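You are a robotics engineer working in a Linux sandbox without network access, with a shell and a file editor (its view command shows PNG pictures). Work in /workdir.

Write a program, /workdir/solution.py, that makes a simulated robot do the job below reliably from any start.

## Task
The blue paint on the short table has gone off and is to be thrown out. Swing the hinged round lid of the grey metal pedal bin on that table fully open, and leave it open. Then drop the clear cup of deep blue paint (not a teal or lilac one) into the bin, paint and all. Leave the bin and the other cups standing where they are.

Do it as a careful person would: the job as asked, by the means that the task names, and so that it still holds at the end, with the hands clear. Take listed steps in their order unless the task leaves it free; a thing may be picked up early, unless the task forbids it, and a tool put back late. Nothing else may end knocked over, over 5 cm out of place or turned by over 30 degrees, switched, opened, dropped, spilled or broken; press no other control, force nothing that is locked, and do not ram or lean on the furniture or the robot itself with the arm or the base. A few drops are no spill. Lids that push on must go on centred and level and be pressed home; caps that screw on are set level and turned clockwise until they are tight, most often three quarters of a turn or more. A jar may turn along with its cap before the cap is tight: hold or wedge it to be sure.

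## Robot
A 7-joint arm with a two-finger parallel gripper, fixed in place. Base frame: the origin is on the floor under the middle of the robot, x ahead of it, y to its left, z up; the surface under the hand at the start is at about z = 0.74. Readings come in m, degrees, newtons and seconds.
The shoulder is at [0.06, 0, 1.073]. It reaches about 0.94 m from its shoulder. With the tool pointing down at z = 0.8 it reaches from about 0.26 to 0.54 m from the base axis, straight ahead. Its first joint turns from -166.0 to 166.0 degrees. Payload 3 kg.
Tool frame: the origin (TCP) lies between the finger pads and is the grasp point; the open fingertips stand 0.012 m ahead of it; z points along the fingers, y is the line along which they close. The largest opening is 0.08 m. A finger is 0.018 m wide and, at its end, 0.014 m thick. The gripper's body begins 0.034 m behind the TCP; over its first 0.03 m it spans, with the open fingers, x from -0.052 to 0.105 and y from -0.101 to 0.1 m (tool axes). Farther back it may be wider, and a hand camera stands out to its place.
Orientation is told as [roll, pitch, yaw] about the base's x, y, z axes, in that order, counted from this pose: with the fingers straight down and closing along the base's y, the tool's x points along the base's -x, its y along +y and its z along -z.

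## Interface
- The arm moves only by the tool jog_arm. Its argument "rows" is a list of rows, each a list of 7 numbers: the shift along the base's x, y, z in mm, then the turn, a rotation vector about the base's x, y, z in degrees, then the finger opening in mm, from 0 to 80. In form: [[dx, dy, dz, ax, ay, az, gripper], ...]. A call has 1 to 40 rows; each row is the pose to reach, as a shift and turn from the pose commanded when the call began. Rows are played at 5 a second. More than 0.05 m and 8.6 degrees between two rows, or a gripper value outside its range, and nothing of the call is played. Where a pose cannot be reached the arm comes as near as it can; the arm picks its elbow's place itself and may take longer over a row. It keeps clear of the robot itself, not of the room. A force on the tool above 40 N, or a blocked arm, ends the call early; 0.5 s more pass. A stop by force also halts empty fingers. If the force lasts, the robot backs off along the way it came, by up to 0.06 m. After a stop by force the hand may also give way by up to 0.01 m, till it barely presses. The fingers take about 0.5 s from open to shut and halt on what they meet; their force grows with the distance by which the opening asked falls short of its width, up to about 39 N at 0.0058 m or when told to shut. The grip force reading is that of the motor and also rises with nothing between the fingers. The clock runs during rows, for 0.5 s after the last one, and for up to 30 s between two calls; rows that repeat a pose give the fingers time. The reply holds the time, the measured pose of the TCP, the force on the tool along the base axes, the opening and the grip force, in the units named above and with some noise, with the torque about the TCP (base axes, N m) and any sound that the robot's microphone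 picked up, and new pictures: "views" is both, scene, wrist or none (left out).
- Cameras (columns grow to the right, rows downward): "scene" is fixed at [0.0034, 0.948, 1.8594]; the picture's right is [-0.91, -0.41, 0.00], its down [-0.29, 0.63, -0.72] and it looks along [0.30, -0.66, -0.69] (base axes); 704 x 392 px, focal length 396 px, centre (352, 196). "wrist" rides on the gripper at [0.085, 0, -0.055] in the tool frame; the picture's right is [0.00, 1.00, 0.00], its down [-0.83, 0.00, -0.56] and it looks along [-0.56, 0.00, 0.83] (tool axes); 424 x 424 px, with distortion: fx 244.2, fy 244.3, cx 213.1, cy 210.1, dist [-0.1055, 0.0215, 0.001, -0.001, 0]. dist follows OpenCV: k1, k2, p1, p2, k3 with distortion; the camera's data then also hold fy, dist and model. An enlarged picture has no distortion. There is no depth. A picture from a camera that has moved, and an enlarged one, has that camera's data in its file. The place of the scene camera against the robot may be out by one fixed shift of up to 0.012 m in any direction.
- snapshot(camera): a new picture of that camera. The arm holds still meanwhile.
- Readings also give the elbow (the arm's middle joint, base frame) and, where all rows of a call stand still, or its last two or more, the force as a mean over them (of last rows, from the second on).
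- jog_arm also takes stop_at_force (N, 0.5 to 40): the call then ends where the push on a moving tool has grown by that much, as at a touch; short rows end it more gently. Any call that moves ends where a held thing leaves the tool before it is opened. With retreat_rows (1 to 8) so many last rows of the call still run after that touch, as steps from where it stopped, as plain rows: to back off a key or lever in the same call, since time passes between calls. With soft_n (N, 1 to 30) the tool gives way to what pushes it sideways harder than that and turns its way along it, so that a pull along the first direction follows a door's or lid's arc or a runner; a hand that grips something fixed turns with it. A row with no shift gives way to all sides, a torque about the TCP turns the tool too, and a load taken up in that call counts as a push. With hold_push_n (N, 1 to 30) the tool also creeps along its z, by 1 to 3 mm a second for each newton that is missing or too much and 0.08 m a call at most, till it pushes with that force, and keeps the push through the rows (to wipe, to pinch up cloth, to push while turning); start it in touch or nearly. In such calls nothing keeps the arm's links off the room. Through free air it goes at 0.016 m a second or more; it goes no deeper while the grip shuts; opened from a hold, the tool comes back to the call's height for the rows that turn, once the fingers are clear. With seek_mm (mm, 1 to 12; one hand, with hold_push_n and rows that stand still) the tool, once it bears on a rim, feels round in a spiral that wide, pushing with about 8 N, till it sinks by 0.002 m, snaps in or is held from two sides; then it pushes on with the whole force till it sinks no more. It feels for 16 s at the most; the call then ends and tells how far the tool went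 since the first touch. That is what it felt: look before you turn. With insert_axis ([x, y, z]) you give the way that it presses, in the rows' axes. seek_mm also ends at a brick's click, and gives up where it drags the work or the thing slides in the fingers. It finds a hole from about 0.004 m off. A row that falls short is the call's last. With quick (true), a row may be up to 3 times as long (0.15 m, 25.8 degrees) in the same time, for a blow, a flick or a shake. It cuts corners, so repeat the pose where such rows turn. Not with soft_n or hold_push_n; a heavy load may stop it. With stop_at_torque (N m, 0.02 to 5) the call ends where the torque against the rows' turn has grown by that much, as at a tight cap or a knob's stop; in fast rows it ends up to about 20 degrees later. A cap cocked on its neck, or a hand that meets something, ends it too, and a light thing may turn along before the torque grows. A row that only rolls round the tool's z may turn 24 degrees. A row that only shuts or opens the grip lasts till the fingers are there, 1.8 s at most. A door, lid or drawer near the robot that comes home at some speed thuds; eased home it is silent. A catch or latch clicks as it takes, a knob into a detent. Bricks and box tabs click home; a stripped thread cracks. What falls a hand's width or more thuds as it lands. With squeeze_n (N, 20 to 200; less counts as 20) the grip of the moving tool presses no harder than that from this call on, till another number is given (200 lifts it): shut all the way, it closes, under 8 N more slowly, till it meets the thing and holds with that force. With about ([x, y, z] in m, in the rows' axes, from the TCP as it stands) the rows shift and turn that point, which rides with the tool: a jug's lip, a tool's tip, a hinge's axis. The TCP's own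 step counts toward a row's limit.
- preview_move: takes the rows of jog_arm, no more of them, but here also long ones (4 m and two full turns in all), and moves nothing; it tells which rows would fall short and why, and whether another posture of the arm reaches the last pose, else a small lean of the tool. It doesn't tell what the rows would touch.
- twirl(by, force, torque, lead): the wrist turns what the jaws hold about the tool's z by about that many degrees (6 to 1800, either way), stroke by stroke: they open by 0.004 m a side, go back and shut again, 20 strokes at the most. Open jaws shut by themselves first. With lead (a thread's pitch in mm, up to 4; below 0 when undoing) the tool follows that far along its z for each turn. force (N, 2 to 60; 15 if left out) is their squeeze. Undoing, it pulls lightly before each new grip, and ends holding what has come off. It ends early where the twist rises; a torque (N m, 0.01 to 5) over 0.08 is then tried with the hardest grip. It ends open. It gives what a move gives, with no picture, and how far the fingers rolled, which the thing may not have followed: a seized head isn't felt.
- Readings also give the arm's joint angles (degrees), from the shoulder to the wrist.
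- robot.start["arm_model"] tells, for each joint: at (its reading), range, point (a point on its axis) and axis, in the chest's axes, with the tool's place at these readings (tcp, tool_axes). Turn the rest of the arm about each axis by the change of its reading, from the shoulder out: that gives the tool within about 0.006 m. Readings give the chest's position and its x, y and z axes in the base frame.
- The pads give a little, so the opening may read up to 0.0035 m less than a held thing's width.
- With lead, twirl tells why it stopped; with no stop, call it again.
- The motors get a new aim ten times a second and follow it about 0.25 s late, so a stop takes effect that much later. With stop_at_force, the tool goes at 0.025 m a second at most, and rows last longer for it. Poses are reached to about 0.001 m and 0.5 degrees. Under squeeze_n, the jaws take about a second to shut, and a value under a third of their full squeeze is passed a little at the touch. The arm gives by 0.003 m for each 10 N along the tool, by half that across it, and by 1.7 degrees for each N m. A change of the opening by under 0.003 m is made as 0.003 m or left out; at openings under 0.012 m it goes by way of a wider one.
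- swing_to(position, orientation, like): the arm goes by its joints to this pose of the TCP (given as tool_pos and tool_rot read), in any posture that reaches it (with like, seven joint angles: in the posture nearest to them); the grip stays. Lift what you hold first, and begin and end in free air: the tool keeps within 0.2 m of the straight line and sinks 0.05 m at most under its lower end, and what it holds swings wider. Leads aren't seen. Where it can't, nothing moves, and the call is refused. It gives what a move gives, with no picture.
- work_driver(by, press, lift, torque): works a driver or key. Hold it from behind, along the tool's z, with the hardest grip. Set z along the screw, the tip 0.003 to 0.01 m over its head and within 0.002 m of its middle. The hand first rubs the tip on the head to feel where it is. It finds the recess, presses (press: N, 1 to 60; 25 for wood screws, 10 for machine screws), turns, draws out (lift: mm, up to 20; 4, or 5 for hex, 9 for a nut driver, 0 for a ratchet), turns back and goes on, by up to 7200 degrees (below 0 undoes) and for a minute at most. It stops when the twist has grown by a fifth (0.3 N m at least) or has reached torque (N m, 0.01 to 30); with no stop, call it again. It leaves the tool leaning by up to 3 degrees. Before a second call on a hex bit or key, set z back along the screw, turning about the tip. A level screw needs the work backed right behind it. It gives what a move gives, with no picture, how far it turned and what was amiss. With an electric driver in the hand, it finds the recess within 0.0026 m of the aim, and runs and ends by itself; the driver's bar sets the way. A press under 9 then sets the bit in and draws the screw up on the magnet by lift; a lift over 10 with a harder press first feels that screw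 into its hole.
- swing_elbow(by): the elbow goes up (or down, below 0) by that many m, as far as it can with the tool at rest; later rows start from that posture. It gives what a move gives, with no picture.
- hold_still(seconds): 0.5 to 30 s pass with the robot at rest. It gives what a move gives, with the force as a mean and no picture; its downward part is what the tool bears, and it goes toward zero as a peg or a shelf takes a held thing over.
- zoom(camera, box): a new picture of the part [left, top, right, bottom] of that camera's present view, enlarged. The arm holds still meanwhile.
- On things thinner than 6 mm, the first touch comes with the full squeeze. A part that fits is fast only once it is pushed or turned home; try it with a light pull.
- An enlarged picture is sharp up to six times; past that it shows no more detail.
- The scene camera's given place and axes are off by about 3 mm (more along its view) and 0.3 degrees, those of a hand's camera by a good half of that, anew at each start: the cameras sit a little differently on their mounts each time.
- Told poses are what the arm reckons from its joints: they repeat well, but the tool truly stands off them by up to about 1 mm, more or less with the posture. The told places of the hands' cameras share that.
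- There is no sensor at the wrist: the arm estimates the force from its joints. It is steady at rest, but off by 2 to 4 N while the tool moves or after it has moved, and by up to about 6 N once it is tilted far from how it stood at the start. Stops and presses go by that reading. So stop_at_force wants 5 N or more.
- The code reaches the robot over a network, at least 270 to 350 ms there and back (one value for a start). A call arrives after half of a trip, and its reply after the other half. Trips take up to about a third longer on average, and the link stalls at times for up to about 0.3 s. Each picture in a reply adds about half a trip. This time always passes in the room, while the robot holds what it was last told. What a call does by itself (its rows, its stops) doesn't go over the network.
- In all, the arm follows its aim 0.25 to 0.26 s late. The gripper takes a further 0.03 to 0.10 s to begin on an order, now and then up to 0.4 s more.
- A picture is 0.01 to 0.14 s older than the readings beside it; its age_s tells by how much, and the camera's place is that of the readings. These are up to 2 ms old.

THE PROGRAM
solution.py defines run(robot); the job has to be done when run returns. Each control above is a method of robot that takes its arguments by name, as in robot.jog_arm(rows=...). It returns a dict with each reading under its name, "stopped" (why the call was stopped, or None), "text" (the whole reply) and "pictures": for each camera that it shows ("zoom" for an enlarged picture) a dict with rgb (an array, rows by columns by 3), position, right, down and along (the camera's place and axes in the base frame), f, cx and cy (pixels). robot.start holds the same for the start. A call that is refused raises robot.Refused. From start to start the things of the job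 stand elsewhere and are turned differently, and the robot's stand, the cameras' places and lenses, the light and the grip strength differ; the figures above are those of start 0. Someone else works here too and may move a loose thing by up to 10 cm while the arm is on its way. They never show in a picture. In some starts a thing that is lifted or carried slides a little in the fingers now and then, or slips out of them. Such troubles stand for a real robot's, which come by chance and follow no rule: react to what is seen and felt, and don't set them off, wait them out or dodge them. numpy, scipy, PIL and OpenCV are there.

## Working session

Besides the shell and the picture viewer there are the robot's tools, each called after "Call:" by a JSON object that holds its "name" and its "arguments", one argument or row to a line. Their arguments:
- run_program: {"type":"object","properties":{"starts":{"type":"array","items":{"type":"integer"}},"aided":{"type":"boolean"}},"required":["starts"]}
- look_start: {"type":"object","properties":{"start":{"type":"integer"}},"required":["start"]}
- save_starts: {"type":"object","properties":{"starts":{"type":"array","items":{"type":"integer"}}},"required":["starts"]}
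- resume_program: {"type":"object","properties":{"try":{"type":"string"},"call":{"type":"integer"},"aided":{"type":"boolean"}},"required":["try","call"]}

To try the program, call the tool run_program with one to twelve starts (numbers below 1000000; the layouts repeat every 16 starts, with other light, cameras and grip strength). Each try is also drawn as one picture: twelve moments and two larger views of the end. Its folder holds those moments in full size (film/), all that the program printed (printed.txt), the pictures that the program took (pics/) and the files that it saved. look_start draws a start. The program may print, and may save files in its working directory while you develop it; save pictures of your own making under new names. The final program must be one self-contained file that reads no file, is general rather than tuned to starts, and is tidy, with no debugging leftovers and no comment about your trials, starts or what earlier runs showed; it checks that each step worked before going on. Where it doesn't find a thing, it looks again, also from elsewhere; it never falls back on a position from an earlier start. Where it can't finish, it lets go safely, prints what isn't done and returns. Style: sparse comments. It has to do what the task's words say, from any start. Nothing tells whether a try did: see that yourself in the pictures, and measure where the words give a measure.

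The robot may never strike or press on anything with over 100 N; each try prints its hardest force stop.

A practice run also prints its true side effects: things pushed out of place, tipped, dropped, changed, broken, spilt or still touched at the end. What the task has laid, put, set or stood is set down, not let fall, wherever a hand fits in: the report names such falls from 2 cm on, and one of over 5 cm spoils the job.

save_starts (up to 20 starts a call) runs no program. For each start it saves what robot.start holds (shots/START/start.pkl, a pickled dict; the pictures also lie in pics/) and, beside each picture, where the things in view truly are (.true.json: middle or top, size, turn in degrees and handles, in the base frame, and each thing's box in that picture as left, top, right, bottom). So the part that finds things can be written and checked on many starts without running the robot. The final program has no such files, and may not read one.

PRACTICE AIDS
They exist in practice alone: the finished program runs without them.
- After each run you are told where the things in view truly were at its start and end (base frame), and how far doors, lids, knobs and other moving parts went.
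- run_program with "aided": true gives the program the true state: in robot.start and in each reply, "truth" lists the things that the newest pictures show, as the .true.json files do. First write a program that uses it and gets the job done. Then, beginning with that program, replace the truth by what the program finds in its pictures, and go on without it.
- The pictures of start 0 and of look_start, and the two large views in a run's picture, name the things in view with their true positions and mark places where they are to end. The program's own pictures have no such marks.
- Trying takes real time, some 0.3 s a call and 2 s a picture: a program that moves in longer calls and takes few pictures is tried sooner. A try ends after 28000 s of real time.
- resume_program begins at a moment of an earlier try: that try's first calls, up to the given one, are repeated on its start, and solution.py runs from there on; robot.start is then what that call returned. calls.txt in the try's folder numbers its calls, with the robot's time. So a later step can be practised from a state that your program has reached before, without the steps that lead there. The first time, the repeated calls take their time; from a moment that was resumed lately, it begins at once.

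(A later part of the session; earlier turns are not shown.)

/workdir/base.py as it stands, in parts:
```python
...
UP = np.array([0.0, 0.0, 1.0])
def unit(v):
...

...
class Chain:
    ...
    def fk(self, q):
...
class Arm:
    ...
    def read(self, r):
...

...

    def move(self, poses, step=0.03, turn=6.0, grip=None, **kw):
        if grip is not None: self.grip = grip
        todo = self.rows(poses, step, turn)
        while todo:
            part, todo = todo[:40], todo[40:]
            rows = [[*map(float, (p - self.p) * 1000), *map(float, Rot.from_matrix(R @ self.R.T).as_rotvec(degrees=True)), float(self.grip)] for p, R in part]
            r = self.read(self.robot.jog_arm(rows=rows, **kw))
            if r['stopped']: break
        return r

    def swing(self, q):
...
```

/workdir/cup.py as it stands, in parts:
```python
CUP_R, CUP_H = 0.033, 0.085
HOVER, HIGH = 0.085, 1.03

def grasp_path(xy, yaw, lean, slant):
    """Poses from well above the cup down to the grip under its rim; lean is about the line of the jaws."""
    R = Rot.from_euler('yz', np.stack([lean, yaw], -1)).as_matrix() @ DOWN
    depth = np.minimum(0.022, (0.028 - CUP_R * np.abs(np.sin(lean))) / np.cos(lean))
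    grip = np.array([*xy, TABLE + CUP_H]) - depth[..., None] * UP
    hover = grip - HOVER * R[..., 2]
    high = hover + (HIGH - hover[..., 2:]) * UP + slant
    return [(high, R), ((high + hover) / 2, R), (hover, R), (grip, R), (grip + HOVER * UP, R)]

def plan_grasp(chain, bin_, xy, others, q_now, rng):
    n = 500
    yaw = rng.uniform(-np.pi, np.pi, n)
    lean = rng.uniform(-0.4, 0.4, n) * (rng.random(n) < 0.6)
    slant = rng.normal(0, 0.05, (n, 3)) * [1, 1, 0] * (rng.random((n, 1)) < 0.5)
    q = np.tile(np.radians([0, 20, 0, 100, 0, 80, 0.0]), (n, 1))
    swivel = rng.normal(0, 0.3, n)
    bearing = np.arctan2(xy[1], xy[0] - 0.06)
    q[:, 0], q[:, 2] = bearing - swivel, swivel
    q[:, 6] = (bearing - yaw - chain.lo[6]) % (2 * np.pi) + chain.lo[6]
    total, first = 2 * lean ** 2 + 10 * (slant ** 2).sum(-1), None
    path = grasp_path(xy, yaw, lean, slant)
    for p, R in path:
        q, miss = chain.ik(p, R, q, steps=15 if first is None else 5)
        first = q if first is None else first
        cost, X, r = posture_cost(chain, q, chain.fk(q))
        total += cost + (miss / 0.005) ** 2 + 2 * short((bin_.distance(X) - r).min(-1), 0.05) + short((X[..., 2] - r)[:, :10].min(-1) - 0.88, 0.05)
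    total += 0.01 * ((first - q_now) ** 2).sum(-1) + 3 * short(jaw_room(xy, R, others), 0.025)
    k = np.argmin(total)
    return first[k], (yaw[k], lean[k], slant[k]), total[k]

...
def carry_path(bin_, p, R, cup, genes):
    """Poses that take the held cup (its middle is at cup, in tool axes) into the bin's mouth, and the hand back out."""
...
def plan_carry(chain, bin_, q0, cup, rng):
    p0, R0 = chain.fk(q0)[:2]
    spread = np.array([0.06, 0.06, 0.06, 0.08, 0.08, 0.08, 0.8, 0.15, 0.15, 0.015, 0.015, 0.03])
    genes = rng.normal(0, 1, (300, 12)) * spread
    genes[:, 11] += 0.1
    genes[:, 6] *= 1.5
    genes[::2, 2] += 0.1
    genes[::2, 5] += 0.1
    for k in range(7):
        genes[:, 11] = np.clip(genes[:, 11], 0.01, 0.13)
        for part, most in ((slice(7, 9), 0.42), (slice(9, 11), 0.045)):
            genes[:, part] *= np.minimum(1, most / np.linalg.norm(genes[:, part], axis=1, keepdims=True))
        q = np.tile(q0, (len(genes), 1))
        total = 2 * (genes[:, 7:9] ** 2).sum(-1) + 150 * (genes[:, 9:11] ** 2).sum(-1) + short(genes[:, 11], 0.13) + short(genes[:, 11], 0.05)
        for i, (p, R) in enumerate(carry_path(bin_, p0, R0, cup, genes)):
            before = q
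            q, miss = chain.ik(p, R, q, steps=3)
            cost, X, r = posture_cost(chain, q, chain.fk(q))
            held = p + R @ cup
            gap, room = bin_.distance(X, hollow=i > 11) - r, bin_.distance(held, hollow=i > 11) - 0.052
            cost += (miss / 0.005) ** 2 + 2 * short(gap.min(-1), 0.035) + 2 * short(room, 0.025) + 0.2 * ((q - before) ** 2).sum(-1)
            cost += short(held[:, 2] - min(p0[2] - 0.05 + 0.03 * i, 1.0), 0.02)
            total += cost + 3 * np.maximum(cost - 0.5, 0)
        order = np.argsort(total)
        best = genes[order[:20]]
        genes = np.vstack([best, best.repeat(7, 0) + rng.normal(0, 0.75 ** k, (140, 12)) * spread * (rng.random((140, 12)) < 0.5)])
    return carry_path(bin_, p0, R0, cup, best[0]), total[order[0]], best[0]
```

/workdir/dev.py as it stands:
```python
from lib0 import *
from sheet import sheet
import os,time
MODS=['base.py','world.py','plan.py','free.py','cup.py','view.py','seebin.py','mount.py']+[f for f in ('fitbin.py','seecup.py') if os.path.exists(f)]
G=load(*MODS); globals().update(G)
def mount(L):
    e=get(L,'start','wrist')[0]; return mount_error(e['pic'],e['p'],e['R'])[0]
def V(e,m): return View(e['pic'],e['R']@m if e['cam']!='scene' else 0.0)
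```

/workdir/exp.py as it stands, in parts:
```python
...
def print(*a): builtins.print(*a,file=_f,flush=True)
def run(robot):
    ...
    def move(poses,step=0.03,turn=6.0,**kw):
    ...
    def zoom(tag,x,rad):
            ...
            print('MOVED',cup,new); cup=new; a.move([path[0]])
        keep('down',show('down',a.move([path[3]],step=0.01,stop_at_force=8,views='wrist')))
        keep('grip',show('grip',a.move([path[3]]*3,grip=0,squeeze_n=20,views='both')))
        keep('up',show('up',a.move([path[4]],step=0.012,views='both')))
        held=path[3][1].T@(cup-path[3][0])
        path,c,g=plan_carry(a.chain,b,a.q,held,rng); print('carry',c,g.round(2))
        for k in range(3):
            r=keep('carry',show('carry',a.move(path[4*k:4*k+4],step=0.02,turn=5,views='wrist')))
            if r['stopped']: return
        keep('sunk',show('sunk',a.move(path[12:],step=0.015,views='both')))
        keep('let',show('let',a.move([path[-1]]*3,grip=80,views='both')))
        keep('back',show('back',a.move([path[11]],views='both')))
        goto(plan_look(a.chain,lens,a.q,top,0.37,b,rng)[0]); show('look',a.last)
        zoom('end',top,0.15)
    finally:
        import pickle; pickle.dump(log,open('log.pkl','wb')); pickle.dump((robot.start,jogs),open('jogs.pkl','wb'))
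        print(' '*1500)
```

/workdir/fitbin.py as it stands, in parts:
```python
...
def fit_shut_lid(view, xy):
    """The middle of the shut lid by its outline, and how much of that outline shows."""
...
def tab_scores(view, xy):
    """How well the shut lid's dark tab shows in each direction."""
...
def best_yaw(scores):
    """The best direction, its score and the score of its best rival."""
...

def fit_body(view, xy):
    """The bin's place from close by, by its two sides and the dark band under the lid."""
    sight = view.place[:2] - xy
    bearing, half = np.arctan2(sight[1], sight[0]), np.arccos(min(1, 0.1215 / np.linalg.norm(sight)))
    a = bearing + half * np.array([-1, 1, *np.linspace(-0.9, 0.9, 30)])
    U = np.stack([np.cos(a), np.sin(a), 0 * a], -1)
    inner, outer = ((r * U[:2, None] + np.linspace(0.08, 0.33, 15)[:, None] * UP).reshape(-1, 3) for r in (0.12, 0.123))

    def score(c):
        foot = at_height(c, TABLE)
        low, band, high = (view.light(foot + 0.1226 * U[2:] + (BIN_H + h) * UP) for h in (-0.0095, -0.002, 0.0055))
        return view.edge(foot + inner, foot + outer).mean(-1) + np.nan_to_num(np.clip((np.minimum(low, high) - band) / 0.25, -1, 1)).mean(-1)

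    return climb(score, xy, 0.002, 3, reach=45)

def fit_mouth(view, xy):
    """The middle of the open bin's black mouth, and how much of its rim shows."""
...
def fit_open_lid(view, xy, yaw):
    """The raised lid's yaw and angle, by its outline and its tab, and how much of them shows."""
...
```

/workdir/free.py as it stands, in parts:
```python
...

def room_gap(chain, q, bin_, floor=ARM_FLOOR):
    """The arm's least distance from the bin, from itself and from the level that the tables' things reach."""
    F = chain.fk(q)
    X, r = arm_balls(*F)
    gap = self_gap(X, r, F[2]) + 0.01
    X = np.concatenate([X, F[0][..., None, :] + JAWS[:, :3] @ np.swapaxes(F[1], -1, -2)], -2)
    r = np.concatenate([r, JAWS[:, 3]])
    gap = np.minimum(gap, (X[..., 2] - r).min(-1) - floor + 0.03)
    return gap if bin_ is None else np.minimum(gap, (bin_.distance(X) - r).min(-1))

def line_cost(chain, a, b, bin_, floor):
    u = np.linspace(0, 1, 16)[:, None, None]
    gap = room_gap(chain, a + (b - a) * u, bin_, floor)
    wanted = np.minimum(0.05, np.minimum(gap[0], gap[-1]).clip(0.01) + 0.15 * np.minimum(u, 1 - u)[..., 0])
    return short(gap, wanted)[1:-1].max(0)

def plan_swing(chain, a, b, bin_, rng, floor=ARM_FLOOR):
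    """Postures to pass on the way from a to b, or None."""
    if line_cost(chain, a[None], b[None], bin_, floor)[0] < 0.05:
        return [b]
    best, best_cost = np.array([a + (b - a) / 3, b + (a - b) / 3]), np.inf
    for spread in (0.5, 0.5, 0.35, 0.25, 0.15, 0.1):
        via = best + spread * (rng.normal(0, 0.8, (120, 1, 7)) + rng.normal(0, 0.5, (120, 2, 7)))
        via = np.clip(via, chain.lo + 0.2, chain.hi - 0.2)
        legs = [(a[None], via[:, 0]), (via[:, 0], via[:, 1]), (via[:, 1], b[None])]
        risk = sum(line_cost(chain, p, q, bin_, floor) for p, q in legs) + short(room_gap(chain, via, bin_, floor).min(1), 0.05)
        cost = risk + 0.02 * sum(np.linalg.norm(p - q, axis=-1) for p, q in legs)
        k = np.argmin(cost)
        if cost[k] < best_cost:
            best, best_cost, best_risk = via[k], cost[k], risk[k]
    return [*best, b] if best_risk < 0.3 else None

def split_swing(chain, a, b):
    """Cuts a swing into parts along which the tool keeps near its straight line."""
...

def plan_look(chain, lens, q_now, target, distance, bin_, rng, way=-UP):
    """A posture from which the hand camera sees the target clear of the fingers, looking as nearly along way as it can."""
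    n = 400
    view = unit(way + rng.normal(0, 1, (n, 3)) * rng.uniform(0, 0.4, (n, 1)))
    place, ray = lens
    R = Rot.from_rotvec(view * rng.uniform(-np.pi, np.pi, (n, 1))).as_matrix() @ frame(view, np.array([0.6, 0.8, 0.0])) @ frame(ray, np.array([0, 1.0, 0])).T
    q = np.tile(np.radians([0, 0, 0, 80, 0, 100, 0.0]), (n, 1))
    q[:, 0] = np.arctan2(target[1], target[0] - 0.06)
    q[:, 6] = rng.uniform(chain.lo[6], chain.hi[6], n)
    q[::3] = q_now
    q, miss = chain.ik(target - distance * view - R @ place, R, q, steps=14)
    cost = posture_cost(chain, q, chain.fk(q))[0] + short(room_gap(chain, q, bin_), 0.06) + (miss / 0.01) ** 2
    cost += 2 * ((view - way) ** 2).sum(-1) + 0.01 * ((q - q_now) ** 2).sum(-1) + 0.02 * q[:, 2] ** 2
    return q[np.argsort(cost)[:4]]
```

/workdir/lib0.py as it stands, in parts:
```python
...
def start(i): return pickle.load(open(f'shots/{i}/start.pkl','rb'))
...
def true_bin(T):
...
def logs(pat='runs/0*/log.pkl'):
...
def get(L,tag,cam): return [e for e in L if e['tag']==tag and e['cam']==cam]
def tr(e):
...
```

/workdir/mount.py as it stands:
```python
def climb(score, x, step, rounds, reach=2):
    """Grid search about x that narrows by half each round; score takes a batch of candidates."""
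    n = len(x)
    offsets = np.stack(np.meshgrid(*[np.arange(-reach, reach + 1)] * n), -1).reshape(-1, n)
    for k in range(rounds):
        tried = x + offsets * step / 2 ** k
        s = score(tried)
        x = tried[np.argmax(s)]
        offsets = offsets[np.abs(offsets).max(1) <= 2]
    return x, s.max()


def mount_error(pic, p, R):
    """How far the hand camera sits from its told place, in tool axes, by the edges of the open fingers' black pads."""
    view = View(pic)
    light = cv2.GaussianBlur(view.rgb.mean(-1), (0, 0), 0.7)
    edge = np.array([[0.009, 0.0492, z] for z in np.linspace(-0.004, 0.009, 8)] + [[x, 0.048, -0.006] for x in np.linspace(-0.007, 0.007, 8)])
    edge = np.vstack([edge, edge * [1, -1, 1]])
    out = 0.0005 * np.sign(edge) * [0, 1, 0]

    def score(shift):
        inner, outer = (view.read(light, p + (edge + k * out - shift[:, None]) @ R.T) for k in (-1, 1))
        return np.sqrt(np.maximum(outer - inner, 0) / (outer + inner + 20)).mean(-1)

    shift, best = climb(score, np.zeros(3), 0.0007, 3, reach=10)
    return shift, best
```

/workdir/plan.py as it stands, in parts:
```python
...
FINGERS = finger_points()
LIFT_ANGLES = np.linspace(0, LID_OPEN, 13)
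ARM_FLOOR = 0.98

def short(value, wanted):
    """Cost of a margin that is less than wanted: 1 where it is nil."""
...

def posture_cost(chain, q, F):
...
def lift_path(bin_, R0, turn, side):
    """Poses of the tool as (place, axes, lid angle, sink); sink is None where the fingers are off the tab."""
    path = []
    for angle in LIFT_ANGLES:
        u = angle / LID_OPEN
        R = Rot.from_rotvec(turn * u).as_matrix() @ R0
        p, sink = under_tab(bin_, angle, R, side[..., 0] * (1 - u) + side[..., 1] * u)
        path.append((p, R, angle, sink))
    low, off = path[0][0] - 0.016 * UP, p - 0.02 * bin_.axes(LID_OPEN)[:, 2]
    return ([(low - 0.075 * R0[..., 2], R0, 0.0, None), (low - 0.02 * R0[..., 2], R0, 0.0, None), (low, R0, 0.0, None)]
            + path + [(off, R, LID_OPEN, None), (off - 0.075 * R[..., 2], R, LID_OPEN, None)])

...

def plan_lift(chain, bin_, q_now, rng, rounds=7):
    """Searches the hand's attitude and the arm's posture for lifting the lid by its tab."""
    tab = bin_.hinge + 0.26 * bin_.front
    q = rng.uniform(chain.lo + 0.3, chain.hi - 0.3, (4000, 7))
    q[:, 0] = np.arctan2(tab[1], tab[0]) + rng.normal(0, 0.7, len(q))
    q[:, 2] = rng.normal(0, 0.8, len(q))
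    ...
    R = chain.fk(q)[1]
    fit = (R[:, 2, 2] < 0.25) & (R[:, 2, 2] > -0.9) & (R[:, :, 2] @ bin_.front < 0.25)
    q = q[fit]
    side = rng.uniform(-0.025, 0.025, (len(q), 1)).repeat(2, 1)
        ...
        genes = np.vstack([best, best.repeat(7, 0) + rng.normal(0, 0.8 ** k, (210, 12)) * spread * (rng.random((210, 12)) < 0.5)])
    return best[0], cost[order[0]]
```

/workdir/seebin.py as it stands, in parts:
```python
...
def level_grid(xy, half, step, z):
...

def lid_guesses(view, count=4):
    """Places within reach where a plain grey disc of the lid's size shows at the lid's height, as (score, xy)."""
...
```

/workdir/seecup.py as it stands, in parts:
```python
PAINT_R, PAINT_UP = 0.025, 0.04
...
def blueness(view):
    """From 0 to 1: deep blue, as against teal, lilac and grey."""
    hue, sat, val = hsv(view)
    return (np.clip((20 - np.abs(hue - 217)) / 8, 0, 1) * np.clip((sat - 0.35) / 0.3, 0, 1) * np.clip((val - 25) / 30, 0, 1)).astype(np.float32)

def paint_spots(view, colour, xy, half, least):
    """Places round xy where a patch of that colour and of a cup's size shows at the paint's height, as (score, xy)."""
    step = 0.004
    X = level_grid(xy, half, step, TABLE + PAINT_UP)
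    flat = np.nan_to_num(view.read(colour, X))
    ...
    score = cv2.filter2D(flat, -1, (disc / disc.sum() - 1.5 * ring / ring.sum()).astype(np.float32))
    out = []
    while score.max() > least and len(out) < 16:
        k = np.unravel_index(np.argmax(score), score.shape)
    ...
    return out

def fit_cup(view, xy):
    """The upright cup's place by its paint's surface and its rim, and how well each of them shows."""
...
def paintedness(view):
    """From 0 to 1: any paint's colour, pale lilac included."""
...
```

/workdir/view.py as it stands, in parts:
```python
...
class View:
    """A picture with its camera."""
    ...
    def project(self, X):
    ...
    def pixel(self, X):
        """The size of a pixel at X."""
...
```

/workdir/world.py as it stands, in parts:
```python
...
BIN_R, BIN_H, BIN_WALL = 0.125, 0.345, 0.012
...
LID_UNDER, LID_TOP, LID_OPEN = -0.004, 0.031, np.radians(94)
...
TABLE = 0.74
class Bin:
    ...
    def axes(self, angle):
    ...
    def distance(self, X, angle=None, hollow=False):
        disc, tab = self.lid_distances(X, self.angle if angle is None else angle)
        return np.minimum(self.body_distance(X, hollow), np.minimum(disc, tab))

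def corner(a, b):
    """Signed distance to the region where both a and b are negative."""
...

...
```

```bash
cd /workdir && grep -H -E "^(OFF|REFUSED)" runs/*/dbg.txt runs/*/printed.txt | cut -c1-160; grep -h -E "^(cost|grasp|carry [0-9.]+ \[)" runs/010*/printed.txt | cut -c1-140
```

```text
runs/011_start25/dbg.txt:OFF [ 49.   5. -15.  74.  30.  94.  96.] [43.  6. -8. 73. 30. 94. 96.]
runs/011_start25/dbg.txt:OFF [74.  3. -0. 90.  8. 97. 40.] [60.  4. 14. 90.  7. 97. 41.]
runs/011_start25/dbg.txt:OFF [ 77.  -4.  12. 114. -15.  83. -51.] [ 68.  -4.  21. 114. -14.  83. -52.]
runs/011_start25/dbg.txt:OFF [ 48.  12.  -7.  60.  21. 100. 100.] [ 42.  12.   1.  60.  19. 100. 101.]
runs/011_start26/dbg.txt:OFF [  53.   -2.  -10.   59.   17.  106. -138.] [  44.   -2.   -2.   58.   17.  106. -138.]
runs/011_start30/dbg.txt:OFF [31. -5. 15. 78. 11. 92. 80.] [21. -5. 25. 78. 12. 92. 79.]
runs/008_start21/printed.txt:REFUSED [ 72.  27. -10.  50. -21.  82.  59.] [ 99.  44. -26.  43. -28.  54.   6.] [0.159 0.153 0.146 0.139 0.13  0.119 0.108 0.096]
runs/010_start17/printed.txt:OFF [ 38.   7. -10.  67.  25. 101. 101.] [ 32.   7.  -3.  67.  24. 101. 102.]
runs/010_start19/printed.txt:OFF [-26.   4.  -9.  86.  17. 102. -41.] [-19.   4. -17.  86.  18. 102. -41.]
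runs/010_start19/printed.txt:REFUSED [-12.  22. -12.  53.  67. 111.  99.]
runs/010_start19/printed.txt:OFF [-12.  22. -12.  53.  67. 111.  99.] [-21.  22.   3.  54.  61. 108. 100.]
runs/010_start21/printed.txt:REFUSED [ 99.  44. -26.  43. -28.  54.   6.]
runs/010_start21/printed.txt:OFF [ 99.  44. -26.  43. -28.  54.   6.] [ 91.  42.  -9.  42. -43.  57.  10.]
runs/010_start22/printed.txt:OFF [26.  6. 13. 65. 26. 97. 88.] [35.  6.  3. 65. 27. 97. 87.]
runs/010_start22/printed.txt:OFF [  49.    7.  -11.   44.   18.  115. -140.] [  41.    6.   -1.   44.   16.  115. -140.]
runs/010_start24/printed.txt:OFF [11.  7. -1. 76. 37. 90. 77.] [17.  7. -9. 75. 38. 91. 76.]
runs/010_start24/printed.txt:OFF [  64.    1.  -29.   62.   28.   95. -179.] [  23.    1.   13.   62.   26.   95. -178.]
cost 0.027437887797754655
grasp 0.1486036781837445 (np.float64(0.72721973084986), np.float64(0.2053715171528101), array([0., 0., 0.]))
carry 0.16794341619031192 [ 0.06  0.04 -0.18 -0.   -0.08  0.14 -0.82  0.07  0.04 -0.    0.01  0.1 ]
cost 0.11578077874440104
grasp 0.007449420443960415 (np.float64(2.851420872053785), np.float64(0.0), array([ 0., -0.,  0.]))
carry 0.18029140543878025 [-0.02  0.1  -0.09 -0.03 -0.03  0.06 -0.76  0.02 -0.04 -0.01 -0.    0.1 ]
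cost 0.11975983546541462
grasp 0.1345616161516245 (np.float64(1.2301629893795054), np.float64(0.16919582269054867), array([ 0.,  0., -0.]))
carry 0.3650478301057156 [-0.02  0.03 -0.12  0.11 -0.08  0.11 -0.33  0.2  -0.02 -0.01 -0.    0.09]
cost 0.07309164606605073
grasp 0.0023962889279908924 (np.float64(2.9505396309243332), np.float64(-0.0), array([0., 0., 0.]))
carry 0.5094065652679662 [-0.   -0.05  0.01  0.01 -0.01  0.06  1.34  0.26 -0.06 -0.02 -0.01  0.1 ]
cost 0.12576431843404595
grasp 0.0037762831151960984 (np.float64(-1.856332374809079), np.float64(-0.0), array([ 0., -0.,  0.]))
carry 0.6744687311234666 [ 0.05 -0.03  0.   -0.    0.01  0.02 -0.87  0.33 -0.25 -0.   -0.01  0.08]
cost 0.03251215745589607
grasp 0.009946494940676273 (np.float64(2.319484320593234), np.float64(-0.0), array([-0.02282282, -0.00209   , -0.        ]))
carry 0.9620919140133622 [-0.02 -0.16  0.05  0.19 -0.08  0.15 -0.63  0.18  0.33 -0.01 -0.01  0.07]
cost 0.06951732439293332
grasp 0.26775275162271395 (np.float64(2.4739243603116465), np.float64(0.2439046080767071), array([ 0.,  0., -0.]))
carry 0.1949855666268422 [-0.02  0.04 -0.09  0.03  0.07  0.1   0.05 -0.06  0.04 -0.01 -0.01  0.11]
cost 0.02568202045515606
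grasp 0.14953325671622839 (np.float64(2.0143365771127915), np.float64(0.16891189866525258), array([-0.07331758, -0.02377863, -0.        ]))
carry 1.5608216952741212 [-0.1  -0.09  0.08  0.02 -0.33  0.05 -2.1   0.37  0.2   0.    0.04  0.11]
```

```bash
cd /workdir && mkdir -p old && cp base.py world.py plan.py free.py cup.py exp.py solution.py old/ && python3 - <<'E'
def sub(f,*pairs):
    s=open(f).read()
    for a,b in pairs:
        assert s.count(a)==1,(f,a,s.count(a))
        s=s.replace(a,b)
    open(f,'w').write(s)
sub('plan.py',
 ("LIFT_ANGLES = np.linspace(0, LID_OPEN, 13)\n",""),
 ("    for angle in LIFT_ANGLES:\n        u = angle / LID_OPEN\n","    for angle in np.linspace(bin_.angle, LID_OPEN, 13):\n        u = (angle - bin_.angle) / LID_OPEN\n"),
 ("low, off = path[0][0] - 0.016 * UP, p","low, off = path[0][0] - 0.016 * bin_.axes(bin_.angle)[:, 2], p"),
 ("    return ([(low - 0.075 * R0[..., 2], R0, 0.0, None), (low - 0.02 * R0[..., 2], R0, 0.0, None), (low, R0, 0.0, None)]\n            + path + [(off, R, LID_OPEN, None), (off - 0.075 * R[..., 2], R, LID_OPEN, None)])",
  "    way_in = [(low - back * R0[..., 2], R0, bin_.angle, None) for back in (0.075, 0.02, 0)]\n    return way_in + path + [(off - back * R[..., 2], R, LID_OPEN, None) for back in (0, 0.075)]"),
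 ("    tab = bin_.hinge + 0.26 * bin_.front\n","    A = bin_.axes(bin_.angle)\n    tab = bin_.hinge + 0.26 * A[:, 0]\n"),
 ("    fit = (R[:, 2, 2] < 0.25) & (R[:, 2, 2] > -0.9) & (R[:, :, 2] @ bin_.front < 0.25)\n","    out, _, up = (R[:, :, 2] @ A).T\n    fit = (out < 0.25) & (up > -0.9) & (up < 0.25 + 0.6 * np.sin(bin_.angle))\n"),
)
sub('free.py',
 ("def room_gap(chain, q, bin_, floor=ARM_FLOOR):","def room_gap(chain, q, bin_):"),
 ("min(-1) - floor + 0.03)","min(-1) - ARM_FLOOR + 0.03)"),
 ("return gap if bin_ is None else np.minimum","return np.minimum"),
 ("def line_cost(chain, a, b, bin_, floor):","def line_cost(chain, a, b, bin_):"),
 ("* u, bin_, floor)","* u, bin_)"),
 ("rng, floor=ARM_FLOOR):","rng):"),
 ("b[None], bin_, floor)[0]","b[None], bin_)[0]"),
 ("p, q, bin_, floor) for","p, q, bin_) for"),
 ("via, bin_, floor).min(1), 0.05)","via, bin_).min(1), 0.05)\n        risk += 0.1 * short(via[..., 3].min(1) - np.radians(35), 0.4)"),
 ("    cost = posture_cost(chain, q, chain.fk(q))[0] + short(room_gap(chain, q, bin_), 0.06) + (miss / 0.01) ** 2\n","    gap = room_gap(chain, q, bin_)\n    cost = posture_cost(chain, q, chain.fk(q))[0] + short(gap, 0.06) + (miss / 0.01) ** 2\n"),
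 ("    return q[np.argsort(cost)[:4]]","    return [q[k] for k in np.argsort(cost) if gap[k] > 0.025][:4]"),
 ('"""A posture from which','"""Postures from which'),
)
sub('world.py',
 ("def corner(a, b):",'''class UnseenBin:
    """Stands for the bin as an obstacle while it may be anywhere round the robot."""

    def distance(self, X):
        return corner(0.33 - np.linalg.norm(X[..., :2], axis=-1), X[..., 2] - TABLE - BIN_H - LID_TOP)

def corner(a, b):'''))
sub('cup.py',
 ("HOVER, HIGH = 0.085, 1.03","HOVER, HIGH = 0.07, 1.03\nUNSAFE = 100"),
 ("(grip + HOVER * UP, R)]","(grip + 0.09 * UP, R)]"),
 ("        total += cost + (miss / 0.005) ** 2 + 2 * short((bin_.distance(X) - r).min(-1), 0.05) + short((X[..., 2] - r)[:, :10].min(-1) - 0.88, 0.05)\n",
  "        gap = (bin_.distance(X) - r).min(-1)\n        total += cost + (miss / 0.005) ** 2 + 2 * short(gap, 0.05) + short((X[..., 2] - r)[:, :10].min(-1) - 0.88, 0.05)\n        total += UNSAFE * ((gap < 0.004) | (miss > 0.004))\n"),
 ("    return first[k], (yaw[k], lean[k], slant[k]), total[k]","    return total[k], (first[k], (yaw[k], lean[k], slant[k]))"),
 ("            total += cost + 3 * np.maximum(cost - 0.5, 0)\n","            total += cost + 3 * np.maximum(cost - 0.5, 0) + UNSAFE * (np.minimum(gap.min(-1), room) < 0)\n"),
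 ("    return carry_path(bin_, p0, R0, cup, best[0]), total[order[0]], best[0]","    return total[order[0]], carry_path(bin_, p0, R0, cup, best[0])"),
)
sub('plan.py',("def plan_lift(chain, bin_, q_now, rng, rounds=7):","def plan_lift(chain, bin_, q_now, rng):"),("range(rounds)","range(9)"),
 ("    return best[0], cost[order[0]]","    q, turn, side = np.split(best[0], [7, 10])\n    return cost[order[0]], (q, [pose[:2] for pose in lift_path(bin_, chain.fk(q)[1], turn, side)])"))
sub('seecup.py',("(val - 25) / 30","(val - 20) / 25"))
E
cat > job.py <<'E'

OPEN_ENOUGH = np.radians(91.5)

class Trouble(Exception):
    pass

def best_plan(plan, good, most, what):
    """Repeats a random search until its cost is good; gives up if it stays over most."""
    plans = [plan()]
    while len(plans) < 5 and plans[-1][0] > good:
        plans.append(plan())
    cost, best = min(plans, key=lambda p: p[0])
    if cost > most:
        raise Trouble(f'found no safe way to {what}')
    return best

def slanted(bearing, slant):
    return unit(slant * np.array([np.cos(bearing), np.sin(bearing), 0]) - UP)

class Job:
    def __init__(self, robot):
        self.robot, self.arm, self.rng = robot, Arm(robot), np.random.default_rng(0)
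        self.chain, self.bin = self.arm.chain, UnseenBin()
        pic, p, R = robot.start['pictures']['wrist'], self.arm.p, self.arm.R
        self.lens = R.T @ (pic['position'] - p), R.T @ unit(np.array(pic['along']) - 0.25 * np.array(pic['down']))
        self.mount = mount_error(pic, p, R)
        self.views = [View(robot.start['pictures']['scene']), self.hand_view(pic)]
        self.trail = []

    def hand_view(self, pic):
        return View(pic, self.arm.R @ self.mount)

    def snapshot(self, camera='wrist'):
        pic = self.robot.snapshot(camera=camera)['pictures'][camera]
        self.views.append(self.hand_view(pic) if camera == 'wrist' else View(pic))
        return self.views[-1]

    def close_up(self, wide, target, radius):
        middle, half = wide.project(target), radius / wide.pixel(target)
        middle = np.clip(middle, 0, wide.size)
        box = np.clip([middle - half, middle + half], 0, wide.size).astype(int)
        return self.hand_view(self.robot.zoom(camera='wrist', box=box.ravel().tolist())['pictures']['zoom'])

    def go(self, goal):
        """Swings to a posture, round the bin; False if there is no clear way."""
        arm = self.arm
        way = next(filter(None, (plan_swing(self.chain, arm.q, goal, self.bin, self.rng) for _ in range(3))), None)
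        for via in way or []:
            for q in split_swing(self.chain, arm.q, via):
                try:
                    reply = arm.swing(q)
                except self.robot.Refused:
                    reply = arm.move(zip(*self.chain.fk(np.linspace(arm.q, q, 10)[1:])[:2]), step=0.04, turn=8)
                if reply['stopped']:
                    return False
        return way is not None and arm.near(self.chain.fk(goal)[0], 0.02)

    def look(self, target, distance, way=-UP):
        for _ in range(2):
            for q in plan_look(self.chain, self.lens, self.arm.q, target, distance, self.bin, self.rng, way):
                if self.go(q):
                    return self.snapshot()
        raise Trouble('found no clear way to a viewpoint')

    def lid_candidates(self):
        def guesses(views):
            found = [g for view in views for g in lid_guesses(view) if g[0] > 0.55]
            return [xy for _, xy in sorted(found, key=lambda g: -g[0])[:2]]

        bearing = np.arctan2(self.arm.p[1], self.arm.p[0])
        yield from guesses(self.views[-2:])
        yield from guesses([self.snapshot('scene')])
        for a in bearing + np.radians([0, -55, -110, 55, 110]):
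            yield from guesses([self.look(np.array([0.65 * np.cos(a), 0.65 * np.sin(a), TABLE + BIN_H]), 0.45, slanted(a, 0.4))])

    def measure_shut_bin(self, xy):
        """Looks down on a supposed lid, from more sides if its tab is in doubt."""
        places, scores, way = [], 0, -UP
        for k in range(5):
            wide = self.look(np.array([*xy, TABLE + BIN_H]), 0.37, way)
            score, guess = lid_guesses(wide)[0]
            if score < 0.65:
                return None
            close = self.close_up(wide, np.array([*guess, TABLE + BIN_H]), 0.18)
            place, outline = fit_shut_lid(close, guess)
            if np.linalg.norm(place - xy) > (0.008 if places else 0.06):
                places, scores, xy = [], 0, place
            elif outline > 0.55:
                places.append(place)
                xy, scores = np.mean(places, 0), scores + tab_scores(close, place)
                yaw, best, rival = best_yaw(scores / len(places))
                if best > 0.4 and best > (2 if len(places) == 1 else 1.4) * rival:
                    return Bin(*xy, yaw)
                way = slanted(yaw + np.pi + 2.1 * k, 0.35)
        return None

    def find_shut_bin(self):
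        self.bin = UnseenBin()
        for xy in self.lid_candidates():
            found = self.measure_shut_bin(xy)
            if found:
                self.bin = found
                return
        raise Trouble('did not find the bin')

    def measure_lid(self):
        """Looks at the bin from its front and takes its place and the lid's angle anew."""
        old = self.bin
        target = old.hinge + 0.06 * old.front + 0.1 * UP
        for turn in (0, 0.8, -0.8):
            wide = self.look(target, 0.42, slanted(old.yaw + np.pi + turn, 0.5))
            close = self.close_up(wide, target, 0.26)
            xy, rim = fit_mouth(close, old.xy)
            if rim > 0.35:
                (yaw, angle), outline = fit_open_lid(close, xy, old.yaw)
                if outline > 0.45:
                    self.bin = Bin(*xy, yaw, min(angle, LID_OPEN))
                    return
            elif lid_guesses(wide)[0][0] > 0.7:
                return self.find_shut_bin()
        raise Trouble('could not make out the lid')

    def lift_lid(self, past, trust):
        """Puts the shut fingers under the tab and swings the lid up, a little past its stop."""
        arm, bin_ = self.arm, self.bin
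        q, path = best_plan(lambda: plan_lift(self.chain, bin_, arm.q, self.rng), 0.3, 15, "reach the lid's tab")
        arm.set_grip(0)
        if not self.go(q):
            return
        arm.move(path[:1])
        if bin_.angle == 0 and not trust and not body_in_place(self.snapshot(), bin_.xy):
            return
        if arm.move(path[1:3], step=0.01, stop_at_force=12)['stopped']:
            arm.move(path[:1], step=0.01)
            return
        (end, R), arc = path[15], path[3:15]
        arm.move(arc + [(end + past * bin_.axes(LID_OPEN)[:, 2], R)], step=0.012, stop_at_force=20)
        if arm.near(end, 0.02):
            arm.move(path[16:], step=0.01)
            bin_.angle = LID_OPEN
        else:
            passed = np.argmin([np.linalg.norm(p - arm.p) for p, _ in arc]) + 3
            arm.move(path[:passed][::-1], step=0.01)

    def open_lid(self):
        for attempt in range(5):
            if self.bin.angle > OPEN_ENOUGH:
                return
            self.lift_lid(0.003 + 0.001 * attempt, trust=attempt > 1)
            self.arm.set_grip(80)
            self.measure_lid()
        if self.bin.angle <= OPEN_ENOUGH:
            raise Trouble('the lid did not stay fully open')

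    def blue_spots(self, view, xy, half, least):
        spots = paint_spots(view, blueness(view), xy, half, least)
        return [(s, c) for s, c in spots if np.linalg.norm(c - self.bin.xy) > BIN_R and np.linalg.norm(c) < 1.0]

    def cup_candidates(self):
        def guesses(views):
            found = [g for view in views for g in self.blue_spots(view, self.bin.xy, 0.7, 0.2)]
            return [xy for _, xy in sorted(found, key=lambda g: -g[0])[:2]]

        yield from guesses(self.views[-1:])
        yield from guesses([self.snapshot('scene')] + self.views[:2])
        bearing = np.arctan2(*-self.bin.xy[::-1])
        for a in bearing + np.radians([-60, 0, 60, -120, 120]):
            xy = self.bin.xy + 0.33 * np.array([np.cos(a), np.sin(a)])
            yield from guesses([self.look(np.array([*xy, TABLE]), 0.55)])

    def measure_cup(self, wide, xy, half):
        """The place of the upright blue cup near xy, or None."""
        for _, guess in self.blue_spots(wide, xy, half, 0.4)[:2]:
            place, paint, rim = fit_cup(self.close_up(wide, np.array([*guess, TABLE + 0.06]), 0.07), guess)
            if paint > 0.4 and rim > 0.2:
                return place
        return None

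    def find_cup(self):
        """The blue cup's place and those of its neighbours."""
        for guess in self.cup_candidates():
            wide = self.look(np.array([*guess, TABLE + PAINT_UP]), 0.42)
            xy = self.measure_cup(wide, guess, 0.2)
            if xy is not None:
                spots = paint_spots(wide, paintedness(wide), xy, 0.2, 0.25)
                return xy, np.array([c for _, c in spots if np.linalg.norm(c - xy) > 0.045])
        raise Trouble('did not find the blue cup standing on the table')

    def holding(self):
        return self.arm.grip == 0 and 0.04 < self.arm.last['width'] < 0.074

    def rise(self):
        arm = self.arm
        if arm.p[2] < HIGH:
            arm.move([(arm.p + (HIGH - arm.p[2]) * UP, arm.R)], step=0.02)

    def take_cup(self, xy, others):
        """Grips the cup under its rim and lifts it; gives its middle in tool axes, or None with the hand back up."""
        arm = self.arm
        q, attitude = best_plan(lambda: plan_grasp(self.chain, self.bin, xy, others, arm.q, self.rng), 0.3, UNSAFE, 'grip the cup')
        if not self.go(q):
            return None
        path = grasp_path(xy, *attitude)
        arm.move(path[:3])
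        xy = self.measure_cup(self.snapshot(), xy, 0.015) if arm.near(path[2][0], 0.01) else None
        if xy is not None:
            path = grasp_path(xy, *attitude)
            arm.move(path[2:3])
            arm.move(path[3:4], step=0.01, stop_at_force=8)
            if arm.near(path[3][0], 0.008) and cup_between_jaws(self.snapshot(), xy):
                arm.set_grip(0, squeeze_n=20)
                self.trail = [path[3]]
                if self.holding():
                    self.carry(path[4:], step=0.012)
                    if not self.holding():
                        self.rise()
                        return None
                    return path[3][1].T @ (np.array([*xy, TABLE + CUP_H / 2]) - path[3][0])
                arm.set_grip(80)
        arm.move(path[2::-1] if arm.p[2] < path[2][0][2] - 0.01 else path[:1], step=0.015)
        return None

    def carry(self, poses, **kw):
        for leg in (poses[k:k + 4] for k in range(0, len(poses), 4)):
            self.arm.move(leg, **kw)
            if not self.holding() or not self.arm.near(leg[-1][0], 0.012):
                return False
            self.trail += leg
        return True

    def drop_cup(self, middle):
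        """Carries the held cup into the bin's mouth and lets it go; False if it was lost on the way."""
        arm = self.arm
        for _ in range(4):
            path = best_plan(lambda: plan_carry(self.chain, self.bin, arm.q, middle, self.rng), 1.0, UNSAFE, 'carry the cup to the bin')
            if self.carry(path[:12], step=0.02, turn=5):
                xy, rim = fit_mouth(self.snapshot(), self.bin.xy)
                if rim > 0.2 and np.linalg.norm(xy - self.bin.xy) > 0.015:
                    self.bin = Bin(*xy, self.bin.yaw, self.bin.angle)
                    continue
                if not mouth_below(self.views[-1], self.bin):
                    raise Trouble("did not see the bin's open mouth under the cup")
                arm.move(path[12:], step=0.015, stop_at_force=10)
                arm.set_grip(80)
                arm.move(path[11:12])
                return True
            if not self.holding():
                self.rise()
                return False
        raise Trouble('could not bring the cup over the bin')

    def cup_in_bin(self):
        top = np.array([*self.bin.xy, self.bin.top])
        for way in (-UP, slanted(self.bin.yaw + np.pi, 0.25)):
            wide = self.look(top, 0.3, way)
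            if blue_inside(self.close_up(wide, top, 0.13), self.bin):
                return True
        return False

    def throw_cup(self):
        for _ in range(5):
            middle = self.take_cup(*self.find_cup())
            if middle is not None:
                self.drop_cup(middle)
            self.arm.set_grip(80)
            if middle is not None and self.cup_in_bin():
                return
        raise Trouble('did not get the cup into the bin')

    def let_go(self):
        """Sets a held cup back where it stood and lifts the hand clear."""
        arm = self.arm
        if self.holding():
            p, R = self.trail[0]
            arm.move(self.trail[:0:-1] + [(p + 0.04 * UP, R)], step=0.02, turn=5)
            arm.move([(p, R)], step=0.01, stop_at_force=6)
            arm.set_grip(80)
            arm.move([(arm.p - HOVER * R[:, 2], R)], step=0.015)
        self.rise()

def run(robot):
    job = Job(robot)
    undone = 'the lid is not fully open and the blue cup is not in the bin'
    try:
        job.find_shut_bin()
        job.open_lid()
        undone = 'the blue cup is not in the bin'
        job.throw_cup()
        undone = 'the lid may not be fully open'
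        job.measure_lid()
        job.open_lid()
        print(f'Done: the lid stands open at {np.degrees(job.bin.angle):.0f} degrees and the blue cup is in the bin.')
    except (Trouble, robot.Refused) as trouble:
        print(f'Not finished: {undone} ({trouble}).')
        try:
            job.let_go()
        except robot.Refused as refusal:
            print(f'Could not move the hand clear ({refusal}).')
E
python3 - <<'E'
def sub(f,*pairs):
    s=open(f).read()
    for a,b in pairs:
        assert s.count(a)==1,(f,a,s.count(a))
        s=s.replace(a,b)
    open(f,'w').write(s)
sub('/workdir/base.py',
 ("    def move(self, poses, step=0.03, turn=6.0, grip=None, **kw):\n        if grip is not None: self.grip = grip\n","    def move(self, poses, step=0.03, turn=6.0, **kw):\n"),
 ("            if r['stopped']: break\n        return r\n","""            if r['stopped']:
                break
        return self.last

    def set_grip(self, opening, **kw):
        if opening != self.grip:
            self.grip = opening
            self.move([(self.p, self.R)] * 4, **kw)

    def near(self, p, distance):
        return np.linalg.norm(self.p - p) < distance
"""))
sub('/workdir/mount.py',("    shift, best = climb(score, np.zeros(3), 0.0007, 3, reach=10)\n    return shift, best","    shift, best = climb(score, np.zeros(3), 0.0007, 3, reach=10)\n    return shift if best > 0.4 else np.zeros(3)"))
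sub('/workdir/fitbin.py',('''def fit_body(view, xy):
    """The bin's place from close by, by its two sides and the dark band under the lid."""''','''def body_in_place(view, xy):
    """From close by: whether the bin's two sides and the dark band under its lid fit xy about as well as any place."""'''),
 ("    return climb(score, xy, 0.002, 3, reach=45)","    return climb(score, xy, 0.001, 2, reach=4)[1] > 0.8 * climb(score, xy, 0.002, 2, reach=50)[1]"))
sub('/workdir/dev.py',("e['R'])[0]","e['R'])"))
E
cat >> seecup.py <<'E'

def cup_between_jaws(view, xy):
    place, paint, _ = fit_cup(view, xy)
    return paint > 0.25 and np.linalg.norm(place - xy) < 0.01

def mouth_points(bin_):
    X = level_grid(bin_.xy, 0.11, 0.002, bin_.top)
    return X[np.linalg.norm(X[..., :2] - bin_.xy, axis=-1) < 0.11]

def mouth_below(view, bin_):
    """Whether the place of the bin's mouth is mostly black, the held cup aside."""
    X = mouth_points(bin_)
    light = view.light(X)[view.read(blueness(view), X) < 0.1]
    return np.sum(light < np.log(60)) > 0.5 * len(light)

def blue_inside(view, bin_):
    return np.sum(view.read(blueness(view), mouth_points(bin_)) > 0.3) > 20
E
python3 - <<'E'
from dev import *
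D=logs(); rng=np.random.default_rng(1)
for k,L in D.items():
    m=mount(L); e=get(L,'top','zoom')[0]; x,y,yaw=true_bin(tr(e)); T=np.array([x,y]); b=Bin(x,y,yaw)
    v=V(get(L,'pre','wrist')[0],m)
    out=[[int(body_in_place(v,T+d*unit(rng.normal(0,1,2)))) for d in (.002,.003,.003,.01,.015,.02,.03,.05,.1)]]
    v=V(get(L,'carry','wrist')[2],m); X=mouth_points(b); l=v.light(X)[v.read(blueness(v),X)<.1]; out+=[round((l<np.log(60)).mean(),2)]
    v=V(e,m); l=v.light(X); out+=[round((l<np.log(60)).mean(),2)]
    for tag in ('open','end'):
        v=V(get(L,tag,'zoom')[0],m); out+=[np.sum(v.read(blueness(v),X)>.3)]
    C=np.array(tr(get(L,'hover','zoom')[0])['paint cup']['centre'][:2]); out+=[cup_between_jaws(V(get(L,'down','wrist')[0],m),C)]
    v=V(get(L,'hover','wrist')[0],m); out+=[np.round([s for s,c in paint_spots(v,blueness(v),C,0.015,0.1)],2),np.round([s for s,c in paint_spots(v,blueness(v),C,0.08,0.1)],2)]
    out+=[round(lid_guesses(V(get(L,t,'wrist')[0],m))[0][0],2) for t in ('top','open')]
    print(k,*out)
E
```

```text
16 [1, 1, 1, 1, 0, 0, 0, 0, 0] 0.91 0.0 0 193 True [] [0.99] 0.93 0.5
17 [1, 1, 1, 0, 0, 0, 0, 0, 0] 0.92 0.0 0 202 True [] [1.] 0.91 0.57
18 [1, 1, 1, 0, 0, 0, 0, 0, 0] 0.99 0.0 0 180 True [] [0.82] 0.94 0.58
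19 [1, 1, 1, 0, 0, 0, 0, 0, 0] 0.95 0.0 0 208 True [] [0.95] 0.94 0.49
20 [1, 1, 1, 0, 0, 1, 0, 0, 0] 0.99 0.0 0 200 True [] [0.84] 0.94 0.73
21 [1, 1, 1, 0, 0, 0, 0, 0, 0] 0.87 0.0 0 226 True [] [0.83] 0.94 0.57
22 [1, 1, 1, 1, 0, 0, 0, 0, 0] 0.98 0.0 0 2016 True [] [0.78] 0.93 0.57
23 [1, 1, 1, 0, 0, 0, 0, 0, 0] 0.92 0.0 0 200 True [] [0.96] 0.9 0.54
24 [1, 1, 1, 0, 0, 0, 0, 0, 0] 0.85 0.0 0 484 True [] [0.98] 0.93 0.61
25 [1, 1, 1, 0, 0, 0, 0, 0, 0] 0.99 0.0 0 192 True [] [0.81] 0.93 0.59
26 [1, 1, 1, 0, 0, 0, 0, 0, 0] 0.99 0.0 0 540 True [] [0.8] 0.93 0.51
27 [1, 1, 1, 0, 0, 0, 0, 0, 0] 0.99 0.0 0 202 True [] [0.77] 0.92 0.63
28 [1, 1, 1, 0, 0, 0, 0, 0, 0] 0.92 0.0 0 195 True [] [1.] 0.93 0.51
29 [1, 1, 1, 0, 0, 0, 0, 0, 0] 0.99 0.0 0 193 True [] [0.78] 0.95 0.64
30 [1, 1, 1, 1, 0, 0, 0, 0, 0] 0.97 0.0 0 199 True [] [0.74] 0.93 0.57
31 [1, 1, 1, 1, 0, 0, 0, 0, 0] 0.9 0.0 0 204 True [] [1.] 0.93 0.64
```

```bash
cd /workdir && cat > sub.py <<'E'
def sub(f,*pairs):
    s=open(f).read()
    for a,b in pairs:
        assert s.count(a)==1,(f,a,s.count(a))
        s=s.replace(a,b)
    open(f,'w').write(s)
E
python3 - <<'E'
from sub import sub
sub('seecup.py',("X = level_grid(xy, half, step, TABLE + PAINT_UP)","X = level_grid(xy, half + 0.06, step, TABLE + PAINT_UP)"),
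 ("    out = []\n","    score[np.abs(X[..., :2] - xy).max(-1) > half] = 0\n    out = []\n"))
sub('job.py',("elif lid_guesses(wide)[0][0] > 0.7:","elif any(s > 0.7 and np.linalg.norm(c - old.xy) < 0.13 for s, c in lid_guesses(wide)):"),
 ("self.look(top, 0.3, way)","self.look(top, 0.37, way)"),
 ("xy, 0.015) if","xy, 0.02) if"))
sub('base.py',("self.R)] * 4, **kw)","self.R)] * 5, **kw)"))
E
cat > build.py <<'E'
import re,sys
parts=['base.py','world.py','plan.py','free.py','cup.py','view.py','mount.py','seebin.py','fitbin.py','seecup.py','job.py']+sys.argv[1:]
body='\n\n'.join(open(f).read().strip('\n') for f in parts)
body=re.sub(r'^(import numpy as np|import cv2|from scipy.*)\n','',body,flags=re.M)
body=re.sub(r'\n{3,}','\n\n',body).strip('\n')
out=[]
for k,block in enumerate(re.split(r'\n\n(?=\S)',body)): out.append(block)
text=out[0]
for a,b in zip(out,out[1:]):
    big=lambda s:re.search(r'^(def|class) ',s,re.M)
    text+=('\n\n\n' if big(a) or big(b) else '\n\n')+b
head='"""Opens the pedal bin by its lid\'s tab and drops the cup of deep blue paint into it."""\nimport cv2\nimport numpy as np\nfrom scipy.spatial.transform import Rotation as Rot\n\n'
open('solution.py','w').write(head+text+'\n')
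E
python3 build.py && python3 -c "import solution" && wc solution.py && python3 -m pyflakes solution.py 2>&1 | head
```

```text
 1037  6323 47493 solution.py
python3.13: No module named pyflakes
```

Call:
{"name": "run_program", "arguments": {
  "starts": [100,101,102]
}}

```text
start 100: the program ran to its end; ended at 103 s after 42 calls; force stops 0; side effects: none; picture: runs/015_start100/film.png
truly, at the start (base frame, m): pedal bin lid middle [0.394, 0.73, 1.103], turned to -0.0 degrees (shut 0.0, open 94.0); paint cup middle [0.228, 0.421, 0.783], turned 5.0 degrees; pedal bin middle [0.395, 0.73, 0.912], turned -91.0 degrees
truly, at the end (base frame, m): pedal bin lid middle [0.544, 0.729, 1.214], turned to 94.0 degrees (shut 0.0, open 94.0); paint cup middle [0.418, 0.745, 0.807], turned 123.0 degrees; pedal bin middle [0.396, 0.729, 0.912], turned -90.0 degrees
truly, parts that move: pedal bin lid turns from 0 (shut) to 94 (open) degrees: -0 at the start, -0 to 94 on the way, 94 at the end; pedal turns from 0 (shut) to 6 (open) degrees: -0 at the start, -0 to -0 on the way, -0 at the end
Done: the lid stands open at 94 degrees and the blue cup is in the bin.

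start 101: the program ran to its end; ended at 101 s after 47 calls; force stops 0; side effects: none; picture: runs/015_start101/film.png
truly, at the start (base frame, m): pedal bin lid middle [0.411, 0.755, 1.103], turned to -0.0 degrees (shut 0.0, open 94.0); paint cup middle [0.176, 0.611, 0.783], turned -109.0 degrees; pedal bin middle [0.412, 0.754, 0.912], turned -122.0 degrees
truly, at the end (base frame, m): pedal bin lid middle [0.537, 0.675, 1.214], turned to 94.0 degrees (shut 0.0, open 94.0); paint cup middle [0.416, 0.749, 0.807], turned -107.0 degrees; pedal bin middle [0.412, 0.754, 0.912], turned -122.0 degrees
truly, parts that move: pedal bin lid turns from 0 (shut) to 94 (open) degrees: -0 at the start, -0 to 94 on the way, 94 at the end; pedal turns from 0 (shut) to 6 (open) degrees: -0 at the start, -0 to -0 on the way, -0 at the end
Done: the lid stands open at 94 degrees and the blue cup is in the bin.

start 102: the program ran to its end; ended at 110 s after 42 calls; force stops 0; side effects: none; picture: runs/015_start102/film.png
truly, at the start (base frame, m): pedal bin lid middle [0.407, 0.473, 1.103], turned to -0.0 degrees (shut 0.0, open 94.0); paint cup middle [0.127, 0.435, 0.783], turned 159.0 degrees; pedal bin middle [0.406, 0.473, 0.912], turned 90.0 degrees
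truly, at the end (base frame, m): pedal bin lid middle [0.258, 0.473, 1.214], turned to 94.0 degrees (shut 0.0, open 94.0); paint cup middle [0.389, 0.523, 0.807], turned -164.0 degrees; pedal bin middle [0.406, 0.473, 0.912], turned 90.0 degrees
truly, parts that move: pedal bin lid turns from 0 (shut) to 94 (open) degrees: -0 at the start, -0 to 94 on the way, 94 at the end; pedal turns from 0 (shut) to 6 (open) degrees: -0 at the start, -0 to -0 on the way, -0 at the end
Done: the lid stands open at 94 degrees and the blue cup is in the bin.
```

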